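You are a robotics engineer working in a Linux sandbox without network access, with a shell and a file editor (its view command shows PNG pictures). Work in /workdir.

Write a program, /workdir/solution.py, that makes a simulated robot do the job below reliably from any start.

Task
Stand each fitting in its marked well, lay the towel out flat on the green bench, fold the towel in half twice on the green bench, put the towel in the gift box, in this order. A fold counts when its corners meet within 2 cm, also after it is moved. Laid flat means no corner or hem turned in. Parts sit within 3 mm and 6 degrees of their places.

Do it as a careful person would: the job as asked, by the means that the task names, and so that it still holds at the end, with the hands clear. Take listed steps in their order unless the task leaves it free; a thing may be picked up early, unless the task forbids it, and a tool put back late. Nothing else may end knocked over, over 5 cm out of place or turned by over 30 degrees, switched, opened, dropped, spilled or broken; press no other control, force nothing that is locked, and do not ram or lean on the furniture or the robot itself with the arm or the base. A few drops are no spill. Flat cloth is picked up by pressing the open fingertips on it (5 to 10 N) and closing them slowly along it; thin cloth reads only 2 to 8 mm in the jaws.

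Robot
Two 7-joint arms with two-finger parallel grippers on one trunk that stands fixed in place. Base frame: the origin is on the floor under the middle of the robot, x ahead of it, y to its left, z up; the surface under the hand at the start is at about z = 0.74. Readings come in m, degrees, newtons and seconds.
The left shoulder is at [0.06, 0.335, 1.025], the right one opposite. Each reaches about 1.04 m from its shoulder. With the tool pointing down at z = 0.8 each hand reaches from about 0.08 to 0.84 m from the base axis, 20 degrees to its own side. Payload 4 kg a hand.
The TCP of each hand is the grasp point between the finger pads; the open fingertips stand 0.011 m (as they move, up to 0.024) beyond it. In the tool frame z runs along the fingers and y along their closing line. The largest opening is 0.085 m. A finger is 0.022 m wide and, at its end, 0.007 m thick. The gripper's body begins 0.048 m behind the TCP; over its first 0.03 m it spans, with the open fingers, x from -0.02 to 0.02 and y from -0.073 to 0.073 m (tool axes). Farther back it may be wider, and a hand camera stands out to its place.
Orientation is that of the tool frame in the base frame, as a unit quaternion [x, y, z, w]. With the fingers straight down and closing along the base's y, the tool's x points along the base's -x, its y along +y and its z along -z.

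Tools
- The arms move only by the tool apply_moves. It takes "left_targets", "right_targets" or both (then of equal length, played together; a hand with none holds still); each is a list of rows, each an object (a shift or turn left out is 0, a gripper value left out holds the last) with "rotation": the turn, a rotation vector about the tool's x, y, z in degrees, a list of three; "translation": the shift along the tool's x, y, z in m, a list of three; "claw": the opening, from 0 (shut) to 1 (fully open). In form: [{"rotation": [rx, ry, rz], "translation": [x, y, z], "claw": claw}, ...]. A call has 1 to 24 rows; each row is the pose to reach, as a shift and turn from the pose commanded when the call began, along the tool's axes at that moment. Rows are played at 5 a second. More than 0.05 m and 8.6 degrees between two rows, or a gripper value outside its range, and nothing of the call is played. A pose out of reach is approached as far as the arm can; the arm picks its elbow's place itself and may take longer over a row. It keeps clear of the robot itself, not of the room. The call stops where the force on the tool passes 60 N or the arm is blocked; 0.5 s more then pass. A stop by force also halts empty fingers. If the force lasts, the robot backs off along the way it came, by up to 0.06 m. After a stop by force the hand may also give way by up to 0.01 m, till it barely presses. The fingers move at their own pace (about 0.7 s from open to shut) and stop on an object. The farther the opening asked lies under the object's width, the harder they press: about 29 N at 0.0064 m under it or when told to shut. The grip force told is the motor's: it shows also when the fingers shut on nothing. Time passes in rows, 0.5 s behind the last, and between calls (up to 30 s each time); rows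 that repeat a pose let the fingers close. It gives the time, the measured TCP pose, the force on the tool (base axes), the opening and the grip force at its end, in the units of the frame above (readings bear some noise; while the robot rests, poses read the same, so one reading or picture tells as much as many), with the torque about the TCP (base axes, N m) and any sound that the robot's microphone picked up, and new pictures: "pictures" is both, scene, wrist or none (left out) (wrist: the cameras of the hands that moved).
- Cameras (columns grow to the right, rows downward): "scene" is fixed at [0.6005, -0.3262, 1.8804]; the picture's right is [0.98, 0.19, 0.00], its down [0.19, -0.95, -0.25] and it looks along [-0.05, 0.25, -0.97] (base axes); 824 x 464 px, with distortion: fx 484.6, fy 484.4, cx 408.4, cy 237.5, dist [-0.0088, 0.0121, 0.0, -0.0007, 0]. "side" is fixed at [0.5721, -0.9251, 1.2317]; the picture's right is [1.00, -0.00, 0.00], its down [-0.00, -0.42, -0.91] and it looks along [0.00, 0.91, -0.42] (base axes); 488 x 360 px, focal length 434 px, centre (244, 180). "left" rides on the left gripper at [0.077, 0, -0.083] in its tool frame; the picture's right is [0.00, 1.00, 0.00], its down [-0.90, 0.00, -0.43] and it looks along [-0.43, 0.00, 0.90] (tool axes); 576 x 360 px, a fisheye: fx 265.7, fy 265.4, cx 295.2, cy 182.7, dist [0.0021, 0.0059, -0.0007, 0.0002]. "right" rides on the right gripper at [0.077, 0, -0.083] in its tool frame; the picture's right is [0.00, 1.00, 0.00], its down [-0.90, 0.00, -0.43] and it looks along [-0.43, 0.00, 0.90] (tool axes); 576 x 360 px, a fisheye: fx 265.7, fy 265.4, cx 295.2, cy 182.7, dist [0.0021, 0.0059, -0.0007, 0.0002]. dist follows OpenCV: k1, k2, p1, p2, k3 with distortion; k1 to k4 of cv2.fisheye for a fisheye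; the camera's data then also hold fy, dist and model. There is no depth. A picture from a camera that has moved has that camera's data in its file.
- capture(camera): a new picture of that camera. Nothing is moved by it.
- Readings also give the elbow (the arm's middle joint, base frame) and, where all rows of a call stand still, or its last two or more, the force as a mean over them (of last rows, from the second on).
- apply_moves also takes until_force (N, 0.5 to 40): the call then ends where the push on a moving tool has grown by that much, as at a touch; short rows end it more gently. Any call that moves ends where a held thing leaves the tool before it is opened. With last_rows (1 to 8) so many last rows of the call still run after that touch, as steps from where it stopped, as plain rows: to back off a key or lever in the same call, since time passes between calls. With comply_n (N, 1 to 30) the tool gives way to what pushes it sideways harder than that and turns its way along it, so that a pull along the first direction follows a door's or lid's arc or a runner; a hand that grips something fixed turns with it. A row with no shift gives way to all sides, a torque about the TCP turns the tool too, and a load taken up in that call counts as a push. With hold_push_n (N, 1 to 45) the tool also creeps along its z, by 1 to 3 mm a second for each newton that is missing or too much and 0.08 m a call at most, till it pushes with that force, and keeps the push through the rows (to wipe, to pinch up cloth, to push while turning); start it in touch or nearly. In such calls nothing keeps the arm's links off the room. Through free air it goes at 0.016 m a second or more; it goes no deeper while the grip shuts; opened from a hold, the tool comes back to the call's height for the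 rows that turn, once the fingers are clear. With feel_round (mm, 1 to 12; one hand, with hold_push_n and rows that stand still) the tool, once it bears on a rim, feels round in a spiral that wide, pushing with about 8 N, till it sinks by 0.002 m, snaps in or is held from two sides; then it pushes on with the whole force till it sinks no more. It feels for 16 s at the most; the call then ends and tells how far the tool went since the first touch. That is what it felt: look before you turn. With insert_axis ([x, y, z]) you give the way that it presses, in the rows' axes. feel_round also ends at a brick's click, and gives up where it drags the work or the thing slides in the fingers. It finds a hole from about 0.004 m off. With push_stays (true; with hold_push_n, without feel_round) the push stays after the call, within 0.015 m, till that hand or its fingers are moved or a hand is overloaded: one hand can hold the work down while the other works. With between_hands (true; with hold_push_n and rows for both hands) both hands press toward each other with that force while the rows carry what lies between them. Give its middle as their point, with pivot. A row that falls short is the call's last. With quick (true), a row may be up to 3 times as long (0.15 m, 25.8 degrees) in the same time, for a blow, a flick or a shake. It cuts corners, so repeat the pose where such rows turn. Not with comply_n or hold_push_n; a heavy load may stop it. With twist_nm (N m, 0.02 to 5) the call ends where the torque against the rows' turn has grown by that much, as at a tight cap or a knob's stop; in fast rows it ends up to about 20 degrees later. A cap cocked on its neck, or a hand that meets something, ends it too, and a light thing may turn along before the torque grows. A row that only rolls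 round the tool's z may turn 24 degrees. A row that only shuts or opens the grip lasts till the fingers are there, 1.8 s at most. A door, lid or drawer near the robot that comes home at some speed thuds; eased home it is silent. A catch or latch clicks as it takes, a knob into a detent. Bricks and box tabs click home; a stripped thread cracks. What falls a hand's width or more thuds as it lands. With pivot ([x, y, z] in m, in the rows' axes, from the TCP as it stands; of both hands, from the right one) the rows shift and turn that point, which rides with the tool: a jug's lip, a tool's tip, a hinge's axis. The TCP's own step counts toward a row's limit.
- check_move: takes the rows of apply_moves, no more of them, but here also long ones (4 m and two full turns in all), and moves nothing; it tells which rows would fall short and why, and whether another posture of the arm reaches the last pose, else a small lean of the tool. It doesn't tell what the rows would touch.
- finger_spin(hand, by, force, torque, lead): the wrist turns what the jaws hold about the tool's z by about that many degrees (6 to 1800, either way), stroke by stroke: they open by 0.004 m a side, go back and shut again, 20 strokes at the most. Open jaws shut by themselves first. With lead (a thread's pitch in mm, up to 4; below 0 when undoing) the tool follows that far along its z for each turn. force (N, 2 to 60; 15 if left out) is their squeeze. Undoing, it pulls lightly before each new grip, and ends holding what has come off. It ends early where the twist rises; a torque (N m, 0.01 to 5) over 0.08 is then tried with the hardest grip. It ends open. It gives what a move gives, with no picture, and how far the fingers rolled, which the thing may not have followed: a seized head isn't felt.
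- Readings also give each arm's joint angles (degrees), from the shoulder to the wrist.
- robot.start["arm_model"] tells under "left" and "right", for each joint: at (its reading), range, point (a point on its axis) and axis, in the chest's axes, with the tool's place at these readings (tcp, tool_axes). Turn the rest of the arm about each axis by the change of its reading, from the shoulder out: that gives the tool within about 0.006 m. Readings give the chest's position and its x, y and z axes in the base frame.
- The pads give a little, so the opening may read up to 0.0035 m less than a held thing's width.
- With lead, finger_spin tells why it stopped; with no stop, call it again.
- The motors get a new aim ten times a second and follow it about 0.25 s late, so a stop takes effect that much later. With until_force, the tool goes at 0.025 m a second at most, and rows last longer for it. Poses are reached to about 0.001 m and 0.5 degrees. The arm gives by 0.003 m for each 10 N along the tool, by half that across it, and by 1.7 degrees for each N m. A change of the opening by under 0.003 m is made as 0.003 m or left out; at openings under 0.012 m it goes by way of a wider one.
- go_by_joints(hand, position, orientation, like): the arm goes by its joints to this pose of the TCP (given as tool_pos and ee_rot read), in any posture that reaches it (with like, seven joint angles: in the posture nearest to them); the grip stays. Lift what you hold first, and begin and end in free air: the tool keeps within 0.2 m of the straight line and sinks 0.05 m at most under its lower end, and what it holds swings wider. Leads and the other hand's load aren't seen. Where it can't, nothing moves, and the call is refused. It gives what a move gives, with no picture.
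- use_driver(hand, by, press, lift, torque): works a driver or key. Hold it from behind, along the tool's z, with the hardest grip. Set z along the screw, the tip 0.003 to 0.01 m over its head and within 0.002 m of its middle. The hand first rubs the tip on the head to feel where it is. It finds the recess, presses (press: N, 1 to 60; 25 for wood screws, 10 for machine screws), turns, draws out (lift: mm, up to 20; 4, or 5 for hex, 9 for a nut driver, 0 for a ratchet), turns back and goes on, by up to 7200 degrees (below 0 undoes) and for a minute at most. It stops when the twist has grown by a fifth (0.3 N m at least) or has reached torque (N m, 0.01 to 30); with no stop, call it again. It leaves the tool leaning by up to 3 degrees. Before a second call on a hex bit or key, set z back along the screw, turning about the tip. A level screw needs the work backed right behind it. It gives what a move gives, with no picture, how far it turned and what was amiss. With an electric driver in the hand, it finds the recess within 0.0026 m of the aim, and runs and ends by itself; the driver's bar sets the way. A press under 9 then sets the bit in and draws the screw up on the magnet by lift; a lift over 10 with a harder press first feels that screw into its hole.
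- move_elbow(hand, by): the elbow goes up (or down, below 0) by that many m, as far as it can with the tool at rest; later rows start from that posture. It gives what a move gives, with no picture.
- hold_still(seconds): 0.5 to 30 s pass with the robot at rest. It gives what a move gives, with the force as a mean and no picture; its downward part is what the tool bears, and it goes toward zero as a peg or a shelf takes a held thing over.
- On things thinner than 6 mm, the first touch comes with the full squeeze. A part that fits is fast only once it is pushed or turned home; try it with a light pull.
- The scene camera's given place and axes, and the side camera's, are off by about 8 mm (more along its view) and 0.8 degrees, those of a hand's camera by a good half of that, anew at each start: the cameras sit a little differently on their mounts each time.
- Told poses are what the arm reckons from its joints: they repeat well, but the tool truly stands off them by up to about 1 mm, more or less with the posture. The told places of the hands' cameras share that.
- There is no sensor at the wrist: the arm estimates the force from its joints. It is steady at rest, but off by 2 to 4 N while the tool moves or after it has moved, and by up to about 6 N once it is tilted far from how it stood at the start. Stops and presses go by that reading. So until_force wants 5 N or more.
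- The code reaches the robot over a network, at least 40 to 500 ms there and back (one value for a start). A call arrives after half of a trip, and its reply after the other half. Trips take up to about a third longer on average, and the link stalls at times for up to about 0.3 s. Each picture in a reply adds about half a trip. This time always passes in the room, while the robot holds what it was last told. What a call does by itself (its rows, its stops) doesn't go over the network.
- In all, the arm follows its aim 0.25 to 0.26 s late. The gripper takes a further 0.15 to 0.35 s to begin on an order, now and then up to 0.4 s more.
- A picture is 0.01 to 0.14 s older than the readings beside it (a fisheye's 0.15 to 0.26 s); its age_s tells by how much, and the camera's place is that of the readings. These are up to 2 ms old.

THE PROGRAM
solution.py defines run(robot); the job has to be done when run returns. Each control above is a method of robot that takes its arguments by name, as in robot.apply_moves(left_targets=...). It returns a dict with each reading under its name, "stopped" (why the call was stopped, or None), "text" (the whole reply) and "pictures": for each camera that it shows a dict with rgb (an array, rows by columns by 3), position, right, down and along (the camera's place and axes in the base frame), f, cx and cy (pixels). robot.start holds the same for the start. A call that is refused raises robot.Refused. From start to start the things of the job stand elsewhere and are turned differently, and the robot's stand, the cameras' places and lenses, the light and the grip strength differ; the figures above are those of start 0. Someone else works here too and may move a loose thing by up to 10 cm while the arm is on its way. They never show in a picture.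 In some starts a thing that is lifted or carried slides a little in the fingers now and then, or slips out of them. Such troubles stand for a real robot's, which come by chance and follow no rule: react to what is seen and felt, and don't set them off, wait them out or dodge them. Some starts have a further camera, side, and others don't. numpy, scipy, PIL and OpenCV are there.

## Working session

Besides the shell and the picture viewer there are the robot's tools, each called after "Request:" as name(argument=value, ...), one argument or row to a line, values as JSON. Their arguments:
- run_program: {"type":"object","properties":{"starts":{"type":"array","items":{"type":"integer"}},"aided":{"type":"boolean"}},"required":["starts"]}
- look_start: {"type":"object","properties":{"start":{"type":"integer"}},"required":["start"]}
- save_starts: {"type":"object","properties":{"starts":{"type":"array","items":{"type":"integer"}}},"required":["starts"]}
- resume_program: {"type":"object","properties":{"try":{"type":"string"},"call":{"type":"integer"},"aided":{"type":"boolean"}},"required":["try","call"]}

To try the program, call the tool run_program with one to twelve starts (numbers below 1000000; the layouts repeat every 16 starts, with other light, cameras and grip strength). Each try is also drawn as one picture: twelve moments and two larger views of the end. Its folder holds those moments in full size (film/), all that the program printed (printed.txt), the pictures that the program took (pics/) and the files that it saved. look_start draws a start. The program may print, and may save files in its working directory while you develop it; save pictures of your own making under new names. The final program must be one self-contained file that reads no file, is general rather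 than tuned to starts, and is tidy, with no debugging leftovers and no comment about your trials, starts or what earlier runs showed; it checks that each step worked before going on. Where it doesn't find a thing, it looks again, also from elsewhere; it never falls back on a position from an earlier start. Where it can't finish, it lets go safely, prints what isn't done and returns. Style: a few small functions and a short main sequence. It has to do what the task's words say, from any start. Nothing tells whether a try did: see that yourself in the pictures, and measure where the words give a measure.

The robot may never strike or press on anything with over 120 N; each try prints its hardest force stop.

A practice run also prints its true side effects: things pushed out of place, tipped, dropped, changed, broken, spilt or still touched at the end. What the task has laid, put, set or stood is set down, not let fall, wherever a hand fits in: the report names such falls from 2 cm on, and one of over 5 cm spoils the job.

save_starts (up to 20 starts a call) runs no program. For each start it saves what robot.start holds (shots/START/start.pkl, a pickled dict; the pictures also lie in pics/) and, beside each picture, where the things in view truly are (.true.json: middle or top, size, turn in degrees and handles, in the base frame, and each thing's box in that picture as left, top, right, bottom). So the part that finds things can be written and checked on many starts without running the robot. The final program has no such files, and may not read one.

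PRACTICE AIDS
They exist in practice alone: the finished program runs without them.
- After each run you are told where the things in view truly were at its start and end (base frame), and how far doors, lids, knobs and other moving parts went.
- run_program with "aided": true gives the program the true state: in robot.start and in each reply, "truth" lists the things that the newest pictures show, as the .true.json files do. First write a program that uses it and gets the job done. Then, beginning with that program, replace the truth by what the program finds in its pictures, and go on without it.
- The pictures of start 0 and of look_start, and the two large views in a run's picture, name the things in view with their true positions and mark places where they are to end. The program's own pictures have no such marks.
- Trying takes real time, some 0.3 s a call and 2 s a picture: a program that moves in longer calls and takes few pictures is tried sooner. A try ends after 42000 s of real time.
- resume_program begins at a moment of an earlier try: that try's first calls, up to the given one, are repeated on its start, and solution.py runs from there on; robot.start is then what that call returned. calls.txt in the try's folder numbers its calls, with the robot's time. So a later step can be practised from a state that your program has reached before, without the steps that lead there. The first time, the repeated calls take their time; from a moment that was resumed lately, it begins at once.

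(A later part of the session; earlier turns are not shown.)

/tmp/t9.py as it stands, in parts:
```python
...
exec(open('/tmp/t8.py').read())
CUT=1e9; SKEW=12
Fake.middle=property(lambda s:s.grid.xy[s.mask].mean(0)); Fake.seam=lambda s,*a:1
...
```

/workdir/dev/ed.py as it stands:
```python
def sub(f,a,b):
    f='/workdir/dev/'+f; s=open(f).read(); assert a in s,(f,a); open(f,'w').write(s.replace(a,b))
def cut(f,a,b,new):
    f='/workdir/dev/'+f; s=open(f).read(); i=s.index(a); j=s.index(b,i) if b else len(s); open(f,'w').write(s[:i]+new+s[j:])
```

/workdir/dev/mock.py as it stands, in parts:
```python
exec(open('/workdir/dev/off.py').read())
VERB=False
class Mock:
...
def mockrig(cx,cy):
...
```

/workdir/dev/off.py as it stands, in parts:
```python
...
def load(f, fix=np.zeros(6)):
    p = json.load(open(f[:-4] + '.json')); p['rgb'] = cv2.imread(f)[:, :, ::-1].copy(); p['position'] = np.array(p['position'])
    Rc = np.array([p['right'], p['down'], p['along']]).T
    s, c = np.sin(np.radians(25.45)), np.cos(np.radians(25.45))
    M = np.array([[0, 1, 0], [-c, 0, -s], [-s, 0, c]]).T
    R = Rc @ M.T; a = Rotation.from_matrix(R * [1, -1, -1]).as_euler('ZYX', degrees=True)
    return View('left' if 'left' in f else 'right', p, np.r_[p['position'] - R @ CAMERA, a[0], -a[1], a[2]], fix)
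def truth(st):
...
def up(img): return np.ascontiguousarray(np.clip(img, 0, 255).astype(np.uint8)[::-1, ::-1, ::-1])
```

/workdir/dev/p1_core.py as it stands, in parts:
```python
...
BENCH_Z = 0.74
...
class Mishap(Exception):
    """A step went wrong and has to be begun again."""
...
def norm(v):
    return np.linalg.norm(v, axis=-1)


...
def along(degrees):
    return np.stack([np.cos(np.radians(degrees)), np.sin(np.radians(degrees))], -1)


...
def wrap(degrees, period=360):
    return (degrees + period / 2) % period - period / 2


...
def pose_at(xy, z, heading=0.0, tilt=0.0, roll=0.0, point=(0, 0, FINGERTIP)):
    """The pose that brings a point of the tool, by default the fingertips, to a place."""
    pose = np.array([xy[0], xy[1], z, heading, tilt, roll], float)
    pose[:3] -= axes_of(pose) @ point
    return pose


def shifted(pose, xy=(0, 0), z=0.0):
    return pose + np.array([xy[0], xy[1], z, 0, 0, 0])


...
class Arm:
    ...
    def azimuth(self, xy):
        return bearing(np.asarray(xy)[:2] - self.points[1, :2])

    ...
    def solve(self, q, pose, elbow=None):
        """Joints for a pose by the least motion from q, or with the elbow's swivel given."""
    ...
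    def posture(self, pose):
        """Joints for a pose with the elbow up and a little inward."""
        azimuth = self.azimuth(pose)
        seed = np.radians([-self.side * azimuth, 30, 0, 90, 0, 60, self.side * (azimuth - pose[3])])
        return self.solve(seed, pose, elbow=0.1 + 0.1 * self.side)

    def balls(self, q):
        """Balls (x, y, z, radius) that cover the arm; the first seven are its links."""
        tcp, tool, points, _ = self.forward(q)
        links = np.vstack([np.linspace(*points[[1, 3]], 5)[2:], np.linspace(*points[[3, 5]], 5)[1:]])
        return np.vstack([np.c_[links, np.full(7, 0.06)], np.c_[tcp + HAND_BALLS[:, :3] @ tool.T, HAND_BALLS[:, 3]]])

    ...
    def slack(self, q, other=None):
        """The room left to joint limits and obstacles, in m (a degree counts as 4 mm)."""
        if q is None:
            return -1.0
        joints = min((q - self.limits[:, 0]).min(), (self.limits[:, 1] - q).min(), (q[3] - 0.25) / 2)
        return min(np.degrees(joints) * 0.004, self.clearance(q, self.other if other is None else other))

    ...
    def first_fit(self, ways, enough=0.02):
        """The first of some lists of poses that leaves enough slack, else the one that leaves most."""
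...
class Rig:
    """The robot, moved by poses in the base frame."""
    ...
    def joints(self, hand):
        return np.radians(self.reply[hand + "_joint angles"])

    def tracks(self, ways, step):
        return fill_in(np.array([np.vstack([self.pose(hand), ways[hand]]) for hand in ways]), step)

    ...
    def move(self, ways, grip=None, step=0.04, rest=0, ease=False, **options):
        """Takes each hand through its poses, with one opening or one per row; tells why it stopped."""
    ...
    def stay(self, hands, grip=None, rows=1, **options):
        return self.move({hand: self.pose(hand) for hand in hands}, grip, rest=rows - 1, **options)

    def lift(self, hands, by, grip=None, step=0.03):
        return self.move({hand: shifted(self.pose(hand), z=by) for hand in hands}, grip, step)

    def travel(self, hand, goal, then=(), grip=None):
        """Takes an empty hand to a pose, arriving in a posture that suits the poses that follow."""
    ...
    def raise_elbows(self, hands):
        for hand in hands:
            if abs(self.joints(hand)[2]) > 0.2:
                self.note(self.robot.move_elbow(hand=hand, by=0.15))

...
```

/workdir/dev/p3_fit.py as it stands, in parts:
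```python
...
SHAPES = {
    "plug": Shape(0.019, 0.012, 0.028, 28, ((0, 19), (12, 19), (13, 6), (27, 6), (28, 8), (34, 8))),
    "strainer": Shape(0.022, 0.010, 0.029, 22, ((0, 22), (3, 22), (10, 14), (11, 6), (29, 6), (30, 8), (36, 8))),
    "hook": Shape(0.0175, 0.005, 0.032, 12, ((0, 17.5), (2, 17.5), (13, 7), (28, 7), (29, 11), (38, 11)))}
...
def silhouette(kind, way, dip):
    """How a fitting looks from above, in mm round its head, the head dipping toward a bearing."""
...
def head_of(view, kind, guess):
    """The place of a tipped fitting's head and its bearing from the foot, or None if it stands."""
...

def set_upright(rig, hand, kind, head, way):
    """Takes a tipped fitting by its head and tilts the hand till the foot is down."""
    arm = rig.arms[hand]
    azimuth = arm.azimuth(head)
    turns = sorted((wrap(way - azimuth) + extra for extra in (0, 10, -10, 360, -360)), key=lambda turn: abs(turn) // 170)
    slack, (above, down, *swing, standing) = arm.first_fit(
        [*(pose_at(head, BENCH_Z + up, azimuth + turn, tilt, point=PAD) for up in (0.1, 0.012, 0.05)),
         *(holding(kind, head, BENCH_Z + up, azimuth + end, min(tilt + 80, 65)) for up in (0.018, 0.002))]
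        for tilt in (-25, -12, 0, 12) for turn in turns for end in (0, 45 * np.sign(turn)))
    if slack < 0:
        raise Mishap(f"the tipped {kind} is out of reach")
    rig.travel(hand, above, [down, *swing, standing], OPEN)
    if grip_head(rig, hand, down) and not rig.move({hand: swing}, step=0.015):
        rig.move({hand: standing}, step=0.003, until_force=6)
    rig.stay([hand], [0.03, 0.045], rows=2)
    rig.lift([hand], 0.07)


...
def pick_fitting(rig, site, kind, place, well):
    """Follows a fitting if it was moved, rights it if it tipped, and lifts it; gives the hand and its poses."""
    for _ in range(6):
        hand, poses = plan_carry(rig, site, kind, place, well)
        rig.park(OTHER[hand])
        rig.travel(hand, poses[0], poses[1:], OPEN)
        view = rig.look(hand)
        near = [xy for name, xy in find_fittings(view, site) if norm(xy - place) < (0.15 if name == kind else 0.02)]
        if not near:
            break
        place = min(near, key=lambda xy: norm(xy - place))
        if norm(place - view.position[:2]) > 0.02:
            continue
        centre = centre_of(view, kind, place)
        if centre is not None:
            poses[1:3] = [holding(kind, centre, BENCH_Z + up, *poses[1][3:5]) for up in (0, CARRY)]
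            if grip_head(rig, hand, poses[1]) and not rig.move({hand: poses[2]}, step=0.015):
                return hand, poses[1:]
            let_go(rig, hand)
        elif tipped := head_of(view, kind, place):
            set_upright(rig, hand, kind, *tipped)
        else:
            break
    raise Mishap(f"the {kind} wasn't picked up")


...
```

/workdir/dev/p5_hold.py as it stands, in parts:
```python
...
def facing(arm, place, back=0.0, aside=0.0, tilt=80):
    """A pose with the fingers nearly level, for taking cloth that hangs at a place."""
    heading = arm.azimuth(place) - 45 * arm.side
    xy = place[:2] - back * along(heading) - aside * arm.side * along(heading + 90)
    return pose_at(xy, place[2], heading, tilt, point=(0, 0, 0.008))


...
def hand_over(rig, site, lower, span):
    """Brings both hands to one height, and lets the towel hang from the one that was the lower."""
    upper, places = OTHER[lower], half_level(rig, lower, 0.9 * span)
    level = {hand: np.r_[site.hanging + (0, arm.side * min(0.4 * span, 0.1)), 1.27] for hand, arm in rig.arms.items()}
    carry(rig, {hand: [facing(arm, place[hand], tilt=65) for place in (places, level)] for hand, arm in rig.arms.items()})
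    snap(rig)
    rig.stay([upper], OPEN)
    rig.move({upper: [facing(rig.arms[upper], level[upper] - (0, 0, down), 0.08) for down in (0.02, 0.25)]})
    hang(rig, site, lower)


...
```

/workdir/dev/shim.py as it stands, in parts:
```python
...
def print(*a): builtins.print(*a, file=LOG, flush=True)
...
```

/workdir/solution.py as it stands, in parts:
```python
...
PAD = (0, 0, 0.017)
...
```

```bash
cd /workdir; cat > /tmp/t10.py <<'E'
exec(open('/workdir/dev/mock.py').read())
m,rig,site=mockrig(.635,.12); arm=rig.arms['right']; print(np.degrees(arm.limits).T)
for p in ((.835,.07),(.835,-.18),(.75,.0),(.68,.12),(.6,-.3)):
    az=arm.azimuth(p); print(p,round(az))
    for tilt in (-25,-10,5,20,35):
        print('  ',tilt,' '.join('%3d'%(1000*max(arm.slack(arm.posture(pose_at(p,.84,az+t,tilt,point=PAD))),-.009)) for t in range(-210,211,15)))
far=np.array([[*t,st] for st in range(16) for k in ('bath plug','drain strainer','suction hook') for t in truth(st)[k]]); d=norm(far[:,:2]-(.06,-.335)); print(np.sort(d).round(2)); print(far[:,:2].min(0),far[:,:2].max(0))
E
python3 /tmp/t10.py; sed -i 's/^VERB=False/VERB="V" in sys.argv/' dev/mock.py; timeout 100 python3 /tmp/t9.py 4 h V | cut -c1-150 | grep -B22 -m1 MISHAP
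```

```text
[[-175. -126. -175.    2. -175. -117. -175.]
 [ 175.  126.  175.  145.  175.  117.  175.]]
(0.835, 0.07) 28
   -25  -9  -9  -9  -9  -9  -9  -9  -9  -9  -9  -9  -9  -9  -9  -9  -9  -9  -9  -9  -9  -9  -9  -9  -9  -9  -9  -9  -9  -9
   -10  -9  -9  -9  -9  -9  -9  -9  -9  -9  -9  -9  -9  -9  -9  -9  -9  -9  -9  -9  -9  -9  -9  -9  -9  -9  -9  -9  -9  -9
   5  -9  -9  -9  -9  -9  -9  -9  -9  -9  -9  -9  -9  -9  -9  -9  -9  -9  -9  -9  -9  -9  -9  -9  -9  -9  -9  -9  -9  -9
   20  -9  -9  -9  -9  -9  -9  -9  -9  -9  -9  -9  -9  -9  -9  -9  -9  -9  -9  -9  -9  -9  -9  -9  -9  -9  -9  -9  -9  -9
   35  -9  -9  -9  -9  -9  -9  -9  -9  -9  -9  -9  -9  18  45  54  45  17  -9  -9  -9  -9  -9  -9  -9  -9  -9  -9  -9  -9
(0.835, -0.18) 11
   -25  -9  -9  -9  71  59  34  -9  -9  -9  -9  -9  -9  -9  -9  -9  -9  -9  -9  -9  -9  -9  -9  -9  36  60  71  -9  -9  -9
   -10  -9  -9  -9  -9  -9  -9  -9  -9  -9  -9  -9  -9  -9  -9  -9  -9  -9  -9  -9  -9  -9  -9  -9  -9  -9  -9  -9  -9  -9
   5  -9  -9  -9  -9  -9  -9  -9  -9  -9  -9  -9  -9  -9  -9  -9  -9  -9  -9  -9  -9  -9  -9  -9  -9  -9  -9  -9  -9  -9
   20  -9  -9  -9  -9  -9  -9  -9  -9  -9  -9  -9  12  26  25  25  28  33  10  -9  -9  -9  -9  -9  -9  -9  -9  -9  -9  -9
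   35  -9  -9  -9  -9  -9  -9  -9  -9  -9  -9  21  58  58  58  58  58  58  51  19  -9  -9  -9  -9  -9  -9  -9  -9  -9  -9
(0.75, 0.0) 26
   -25  -9  -9  -9  82  77  58  25  -9  -9  -9  -9  -9  -9  -9  -9  -9  -9  -9  -9  -9  -9  -9  27  59  78  77  -9  -9  -9
   -10  -9  -9  -9  14   4  -9  -9  -9  -9  -9  -9  -9  -9  -9  -9  -9  -9  -9  -9  -9  -9  -9  -9  -9   5  14  -9  -9  -9
   5  -9  -9  -9  -9  -9  -9  -9  -9  -9  -9  -9  -9  -9  -9  -9  -9  -9  -9  -9  -9  -9  -9  -9  -9  -9  -9  -9  -9  -9
   20  -9  -9  -9  -9  -9  -9  -9  -9  -9  -9  11  42  60  70  73  70  60  41   9  -9  -9  -9  -9  -9  -9  -9  -9  -9  -9
   35  -9  -9  -9  -9  -9  -9  -9  -9  -9  -9  48  83 105 118 123 118 105  82  46  -9  -9  -9  -9  -9  -9  -9  -9  -9  -9
(0.68, 0.12) 36
   -25  -9  -9  -9  82  77  57  24  -9  -9  -9  -9  -9  -9  -9  -9  -9  -9  -9  -9  -9  -9  -9  25  58  77  77  -9  -9  -9
   -10  -9  -9  -9  12  -2  -9  -9  -9  -9  -9  -9  -9  -9  -9  -9  -9  -9  -9  -9  -9  -9  -9  -9  -9  -1  12  -9  -9  -9
   5  -9  -9  -9  -9  -9  -9  -9  -9  -9  -9  -9  -9  -9  -9  -9  -9  -9  -9  -9  -9  -9  -9  -9  -9  -9  -9  -9  -9  -9
   20  -9  -9  -9  -9  -9  -9  -9  -9  -9  -9   9  41  59  69  72  69  59  40   7  -9  -9  -9  -9  -9  -9  -9  -9  -9  -9
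   35  -9  -9  -9  -9  -9  -9  -9  -9  -9  -9  47  82 105 118 122 117 104  81  45  -9  -9  -9  -9  -9  -9  -9  -9  -9  -9
(0.6, -0.3) 4
   -25  -9  -9  -9 135 149 170 162 146 129 112  95  79  66  58  55  58  67  80  96 113 131 147 163 169 147 134  -9  -9  -9
   -10  -9  -9  -9  63 139 153 147 141 134 127 120 115 110 108 107 108 111 115 121 127 134 141 148 153 132  55  -9  -9  -9
   5  -9  -9  -9  37  91 125 128 131 135 138 141 144 146 148 148 148 146 144 141 138 135 131 128 125  86  32  -9  -9  -9
   20  -9  -9  -9  28  74  93 105 118 132 146 158 169 166 156 152 156 167 169 158 145 131 117 104  92  70  24  -9  -9  -9
   35  -9  -9  -9  -9  17  53  77 102 126 149 170 144 114  94  88  95 115 146 169 148 124 101  76  51  14  -9  -9  -9  -9
[0.46 0.49 0.51 0.53 0.54 0.55 0.55 0.56 0.56 0.56 0.56 0.57 0.58 0.58 0.59 0.59 0.59 0.59 0.6  0.6  0.61 0.61 0.62 0.62 0.62 0.63 0.63 0.63 0.64 0.65 0.65 0.66 0.66 0.66 0.67 0.67 0.67 0.67 0.67
 0.67 0.68 0.68 0.69 0.69 0.7  0.7  0.7  0.71 0.71 0.71 0.72 0.72 0.72 0.73 0.73 0.73 0.74 0.74 0.75 0.75 0.75 0.76 0.77 0.79]
[ 0.472 -0.375] [0.807 0.132]
    travel<pinch 0.074 jump9 ('l', [-6, 40, -7, 81, 5, 59, -67])
    pinch<pinch_tip 0.129 jump3 ('l', [-5, 46, -6, 85, 6, 49, -67])
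    pinch<pinch_tip 0.129 jump1 ('l', [-5, 50, -6, 86, 6, 45, -68])
    pinch<pinch_tip 0.129 jump0 ('l', [-5, 49, -6, 87, 6, 44, -68])
    pinch<pinch_tip 0.134 jump1 ('l', [-5, 49, -6, 87, 6, 45, -68])
    hang<spread_heap 0.060 jump6 ('l', [4, 17, -21, 54, 11, 75, -28])
    hang<spread_heap 0.080 jump3 ('l', [7, 14, -29, 54, 14, 53, -7])
    travel<take_lowest 0.110 jump14 ('r', [-19, 54, -21, 84, -76, 65, 134])
    find_lowest<take_lowest 0.140 jump0 ('r', [-19, 54, -21, 84, -76, 65, 134])
    find_lowest<take_lowest 0.128 jump7 ('r', [-22, 44, -25, 103, -82, 62, 143])
    take_lowest<spread_heap 0.082 jump3 ('l', [4, 11, -28, 73, 12, 37, -8])
    find_lowest<take_lowest 0.139 jump7 ('r', [-19, 55, -22, 84, -76, 65, 134])
    find_lowest<take_lowest 0.128 jump7 ('r', [-22, 44, -25, 103, -82, 62, 143])
    take_lowest<spread_heap 0.120 jump3 ('l', [5, 11, -26, 88, 15, 23, -12])
    find_lowest<take_lowest 0.139 jump7 ('r', [-19, 55, -22, 84, -75, 65, 134])
    find_lowest<take_lowest 0.128 jump7 ('r', [-22, 44, -26, 103, -81, 62, 143])
    find_lowest<take_lowest 0.137 jump7 ('r', [-21, 49, -22, 83, -74, 67, 127])
    find_lowest<take_lowest 0.136 jump6 ('r', [-25, 38, -26, 101, -80, 64, 134])
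    take_lowest<spread_heap 0.062 jump3 ('r', [-11, 46, -26, 86, -82, 54, 128])
    take_lowest<spread_heap 0.062 jump0 ('r', [-11, 46, -26, 86, -82, 54, 128])
    hand_over<spread_heap 0.063 jump16 ('l', [-22, 28, -33, 65, -46, 62, 75]) ('r', [9, 28, 11, 60, -69, 75, 81])
    hand_over<spread_heap 0.081 jump0 ('l', [-22, 28, -33, 65, -46, 62, 75])
  MISHAP heap[0.15, 0.3, 0.36, 0.43] a move would leave an arm no room ['spread_heap', 'hand_over', 'move']
```

```bash
cd /workdir; cat > /tmp/dbg.py <<'E'
s=open('/tmp/t9.py').read().replace("CUT=1e9;","""
_mv=Rig.move
def mv(self,ways,*a,**k):
    try: return _mv(self,ways,*a,**k)
    except Mishap:
        for h in ways:
            q=self.joints(h); arm=self.arms[h]
            for p in self.tracks(ways,.04)[0]:
                q=arm.solve(q,p); own=arm.balls(q); o=arm.other; ap=norm(own[:,None,:3]-o[:,:3])-own[:,3:]-o[:,3]
                builtins.print(p.round(2),np.degrees(q).round(),'%.3f'%ap.min(),np.unravel_index(ap.argmin(),ap.shape),(arm.walls-own[:,:2]-own[:,3:]).min(0),own[:7,2].min())
        raise SystemExit
Rig.move=mv
CUT=1e9;""")
exec(s)
E
timeout 100 python3 /tmp/dbg.py 4 h | cut -c1-190
```

```text
0.635 0.12
[  0.65   0.12   1.27 -66.96  70.     0.  ] [-30.  27. -37.  73. -54.  61.  85.] 0.106 (np.int64(7), np.int64(7)) [0.2333 0.0947] 1.2123948056411034
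[  0.64   0.15   1.26 -66.96  75.     0.  ] [-37.  28. -40.  80. -61.  61.  95.] 0.132 (np.int64(7), np.int64(7)) [0.2442 0.0732] 1.2113921315078866
[  0.63   0.17   1.25 -66.96  80.     0.  ] [-43.  30. -43.  85. -66.  63. 104.] 0.158 (np.int64(7), np.int64(7)) [0.255  0.0511] 1.2087576977414578
[  0.63   0.17   1.21 -66.96  80.     0.  ] [-43.  32. -43.  90. -68.  61. 110.] 0.166 (np.int64(7), np.int64(7)) [0.255  0.0398] 1.2041328358941323
[  0.63   0.17   1.17 -66.96  80.     0.  ] [-43.  35. -43.  93. -69.  58. 116.] 0.180 (np.int64(7), np.int64(7)) [0.255  0.0271] 1.1980800631625574
[  0.63   0.17   1.14 -66.96  80.     0.  ] [-43.  39. -43.  96. -70.  56. 123.] 0.198 (np.int64(7), np.int64(7)) [0.255  0.0136] 1.189894697670267
[  0.63   0.17   1.1  -66.96  80.     0.  ] [-42.  43. -43.  99. -71.  54. 129.] 0.221 (np.int64(7), np.int64(7)) [ 0.255  -0.0003] 1.1515761755459846
[  0.63   0.17   1.06 -66.96  80.     0.  ] [-42.  47. -43. 101. -72.  52. 135.] 0.241 (np.int64(13), np.int64(7)) [ 0.255 -0.014] 1.11325914432112
[  0.63   0.17   1.02 -66.96  80.     0.  ] [-42.  51. -42. 102. -73.  50. 141.] 0.259 (np.int64(13), np.int64(7)) [ 0.255 -0.027] 1.0749430739529218
```

```bash
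cd /workdir; python3 - <<'E'
import sys; sys.path.insert(0,'/workdir/dev')
from ed import *
sub('p5_hold.py','heading = arm.azimuth(place) - 45 * arm.side','heading = arm.azimuth(place) + (45 if arm.side < 0 else -22)')
sub('p5_hold.py','''    rig.move({upper: [facing(rig.arms[upper], level[upper] - (0, 0, down), 0.08) for down in (0.02, 0.25)]})
''','''    rig.raise_elbows([upper])
    rig.move({upper: [facing(rig.arms[upper], level[upper] - (0, 0, down), 0.1) for down in (0.03, 0.15)]})
''')
sub('p3_fit.py','''    if slack < 0:
        raise Mishap(f"the tipped {kind} is out of reach")
    rig.travel''','''    if slack < 0.005:
        draw_nearer(rig, hand, head - 0.01 * along(way))
        return
    rig.travel''')
sub('p3_fit.py','def set_upright','''def draw_nearer(rig, hand, place):
    """Draws a tipped fitting over the bench toward the arm, turning it a little."""
    arm = rig.arms[hand]
    azimuth = arm.azimuth(place)
    stations = ((0, 0.11, 0), (0, 0.012, 0), (0.05, 0.016, 30))
    above, down, nearer = arm.first_fit(
        [pose_at(place - back * along(azimuth), BENCH_Z + up, azimuth + turn, tilt, point=PAD) for back, up, turn in stations]
        for tilt in (10, 20, 30, 40))[1]
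    rig.travel(hand, above, [down, nearer], 0.075)
    rig.move({hand: shifted(down, z=0.035)}, 0.075)
    if not rig.move({hand: down}, step=0.005, until_force=8):
        rig.stay([hand], [0.055, 0.035, 0.015], rows=4)
        rig.move({hand: nearer}, step=0.005, until_force=10)
    rig.stay([hand], 0.075)
    rig.lift([hand], 0.07)


def set_upright''')
sub('p3_fit.py','for tilt in (-25, -12, 0, 12) for turn in turns','for tilt in (-25, -12, 0) for turn in turns')
sub('p3_fit.py','''    turns = sorted((wrap(way - azimuth) + extra for extra in (0, 10, -10, 360, -360)), key=lambda turn: abs(turn) // 170)
''','''    turns = [wrap(way - azimuth + extra) for extra in (0, 12, -12)]
''')
sub('p3_fit.py','(13, 6), (27, 6), (28, 8), (34, 8)','(13, 5), (27, 5), (28, 8), (34, 8)')
sub('p3_fit.py','(11, 6), (29, 6), (30, 8), (36, 8)','(11, 5), (29, 5), (30, 7), (36, 7)')
sub('p3_fit.py','0.029, 22,','0.029, 24,')
sub('p3_fit.py','for _ in range(6):\n        hand, poses','for _ in range(8):\n        hand, poses')
E
cat > /tmp/f2.py <<'E'
exec(open('/workdir/dev/off.py').read())
for f,xy,k in (('007_start0/v/087_right.png',(.717,-.086),'hook'),('008_start5/v/114_right.png',(.614,-.09),'hook'),('007_start0/v/043_right.png',truth(0)['drain strainer'][0],'strainer')):
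    t=time.time(); print(head_of(load('/workdir/runs/'+f),k,np.array(xy)),time.time()-t)
cv2.imwrite('/tmp/a.png',np.hstack([up(np.dstack([silhouette(k,w,SHAPES[k].dip)*255]*3)) for k in SHAPES for w in (0,40)]))
E
python3 /tmp/f2.py
(timeout 550 python3 /tmp/t9.py 01 h > /tmp/o0 2>&1 &  timeout 550 python3 /tmp/t9.py 34 hu > /tmp/o4 2>&1; wait); cut -c1-200 /tmp/o0 /tmp/o4 | grep -v '^      right'
```

```text
HEAD hook 0.9361346 0.66116756 12 [ 0.727 -0.074] 48
(array([ 0.727, -0.074]), 48) 0.2235550880432129
HEAD hook 0.87750125 0.68728167 12 [ 0.604 -0.099] 210
(array([ 0.604, -0.099]), 210) 0.20971417427062988
HEAD strainer 0.9387944 0.9387944 90 [ 0.69  -0.108] 0
None 0.2095339298248291
0.485 0.02
    find_lowest<take_lowest -0.017 jump5 ('l', [9, 42, -5, 134, -133, 75, 179])
    take_lowest<spread_heap -0.010 jump3 ('l', [16, 48, -7, 112, -137, 61, 169])
    lay<lay_between -0.197 jump6 ('l', [0, -13, 10, 118, -178, -75, 224]) ('r', [42, 7, -13, 100, 2, 73, -20])
    lay<lay_between -0.209 jump4 ('l', [0, 47, 9, 85, -189, -48, 227]) ('r', [30, 55, 5, 68, -5, 58, 11])
    release<spread_heap -0.208 jump0 ('l', [0, 47, 9, 85, -189, -48, 227]) ('r', [30, 55, 5, 68, -5, 58, 11])
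    lift<release -0.206 jump4 ('l', [0, 40, 10, 81, -187, -60, 226]) ('r', [30, 49, 5, 63, -4, 69, 10])
   heap[0.15, 0.3, 0.36, 0.43] t 121 -0.209 lay<lay_between
    travel<look_at -0.195 jump11 ('l', [22, -6, 1, 117, -180, -44, 181])
Traceback (most recent call last):
  File "/tmp/t9.py", line 16, in <module>
    stage('heap%s'%Ls,lambda:spread_heap(rig,site,survey_towel(rig,site),0))
    ~~~~~^^^^^^^^^^^^^^^^^^^^^^^^^^^^^^^^^^^^^^^^^^^^^^^^^^^^^^^^^^^^^^^^^^^
  File "<string>", line 16, in stage
  File "/tmp/t9.py", line 16, in <lambda>
    stage('heap%s'%Ls,lambda:spread_heap(rig,site,survey_towel(rig,site),0))
                                                  ~~~~~~~~~~~~^^^^^^^^^^
  File "/workdir/dev/p6_towel.py", line 8, in survey_towel
    outline = scan(rig, "left", site, site.middle)
  File "<string>", line 12, in scan
  File "/workdir/dev/p1_core.py", line 314, in look_at
    self.travel(hand, arm.first_fit(ways)[1][0], grip=OPEN)
    ~~~~~~~~~~~^^^^^^^^^^^^^^^^^^^^^^^^^^^^^^^^^^^^^^^^^^^^
  File "/workdir/dev/p1_core.py", line 270, in travel
    if abs(q[2]) > 0.6 or arm.rehearse([goal, *then], q)[0] < 0.015:
           ~^^^
TypeError: 'NoneType' object is not subscriptable
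0.635 0.02
    find_lowest<take_lowest -0.017 jump5 ('l', [3, 44, -14, 126, -135, 66, 179])
    take_lowest<spread_heap -0.011 jump3 ('l', [10, 51, -15, 103, -136, 52, 170])
    spread_heap<<lambda> 0.057 jump40 ('l', [41, 35, 40, 61, -28, 71, 17]) ('r', [17, 15, 18, 53, -8, 73, 5])
   heap[0.15, 0.3, 0.36, 0.43] t 122 -0.017 find_lowest<take_lowest
    find_lowest<take_lowest -0.006 jump5 ('l', [7, 43, -8, 126, -135, 68, 177])
    take_lowest<spread_heap 0.000 jump3 ('l', [13, 50, -10, 103, -136, 55, 167])
    lay<lay_between -0.200 jump5 ('l', [-3, -6, 7, 113, -179, -73, 225]) ('r', [34, 11, -18, 95, 4, 74, -17])
    lay<lay_between -0.200 jump4 ('l', [-2, 52, 5, 74, -185, -54, 223]) ('r', [27, 60, 4, 55, -4, 65, 11])
    release<spread_heap -0.194 jump0 ('l', [-2, 52, 5, 74, -185, -54, 223]) ('r', [27, 60, 4, 55, -4, 65, 11])
    lift<release -0.193 jump4 ('l', [-2, 46, 6, 69, -185, -65, 223]) ('r', [27, 55, 4, 50, -3, 75, 11])
   heap[0.25, 0.43] t 87 -0.200 lay<lay_between
    travel<look_at -0.183 jump11 ('l', [20, 0, 1, 111, -181, -44, 182])
Traceback (most recent call last):
  File "/tmp/t9.py", line 16, in <module>
    stage('heap%s'%Ls,lambda:spread_heap(rig,site,survey_towel(rig,site),0))
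    ~~~~~^^^^^^^^^^^^^^^^^^^^^^^^^^^^^^^^^^^^^^^^^^^^^^^^^^^^^^^^^^^^^^^^^^^
  File "<string>", line 16, in stage
  File "/tmp/t9.py", line 16, in <lambda>
    stage('heap%s'%Ls,lambda:spread_heap(rig,site,survey_towel(rig,site),0))
                                                  ~~~~~~~~~~~~^^^^^^^^^^
  File "/workdir/dev/p6_towel.py", line 8, in survey_towel
    outline = scan(rig, "left", site, site.middle)
  File "<string>", line 12, in scan
  File "/workdir/dev/p1_core.py", line 314, in look_at
    self.travel(hand, arm.first_fit(ways)[1][0], grip=OPEN)
    ~~~~~~~~~~~^^^^^^^^^^^^^^^^^^^^^^^^^^^^^^^^^^^^^^^^^^^^
  File "/workdir/dev/p1_core.py", line 270, in travel
    if abs(q[2]) > 0.6 or arm.rehearse([goal, *then], q)[0] < 0.015:
           ~^^^
TypeError: 'NoneType' object is not subscriptable
```

```bash
cd /workdir; ls dev runs; wc -l dev/*.py; cat dev/mk.sh
```

```text
dev:
base0.py
base1.py
crop.py
e1.py
e2.py
e3.py
e4.py
e5.py
e6.py
e7.py
ed.py
kin.py
lg.sh
mk.sh
mock.py
mont.py
off.py
old_p4.txt
old_p5.txt
p1_core.py
p2_box.py
p3_fit.py
p4_see.py
p5_hold.py
p6_towel.py
shim.py
sm.sh
tops.py
vis0.py

runs:
002_start0
003_start14
003_start2
003_start5
003_start7
004_start10
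004_start14
004_start2
004_start7
005_start0
005_start1
005_start2
005_start3
005_start4
005_start5
005_start6
005_start7
006_start0
006_start10
006_start11
006_start4
006_start6
006_start9
007_start0
007_start1
007_start10
007_start12
007_start13
007_start2
007_start3
007_start4
007_start5
007_start6
007_start7
007_start9
008_start0
008_start1
008_start11
008_start13
008_start14
008_start15
008_start2
008_start3
008_start4
008_start5
008_start7
008_start8
009_start1
010_start7
   62 dev/base0.py
  115 dev/base1.py
   14 dev/crop.py
   20 dev/e1.py
   23 dev/e2.py
   21 dev/e3.py
   12 dev/e4.py
   73 dev/e5.py
   28 dev/e6.py
   17 dev/e7.py
    4 dev/ed.py
   24 dev/kin.py
   54 dev/mock.py
   11 dev/mont.py
   20 dev/off.py
  402 dev/p1_core.py
  169 dev/p2_box.py
  254 dev/p3_fit.py
   96 dev/p4_see.py
  182 dev/p5_hold.py
  205 dev/p6_towel.py
   63 dev/shim.py
   16 dev/tops.py
   25 dev/vis0.py
 1910 total
#!/bin/bash
cd /workdir; cat dev/p[0-9]_*.py dev/shim.py $1 > solution.py; python3 -m py_compile solution.py; date
```

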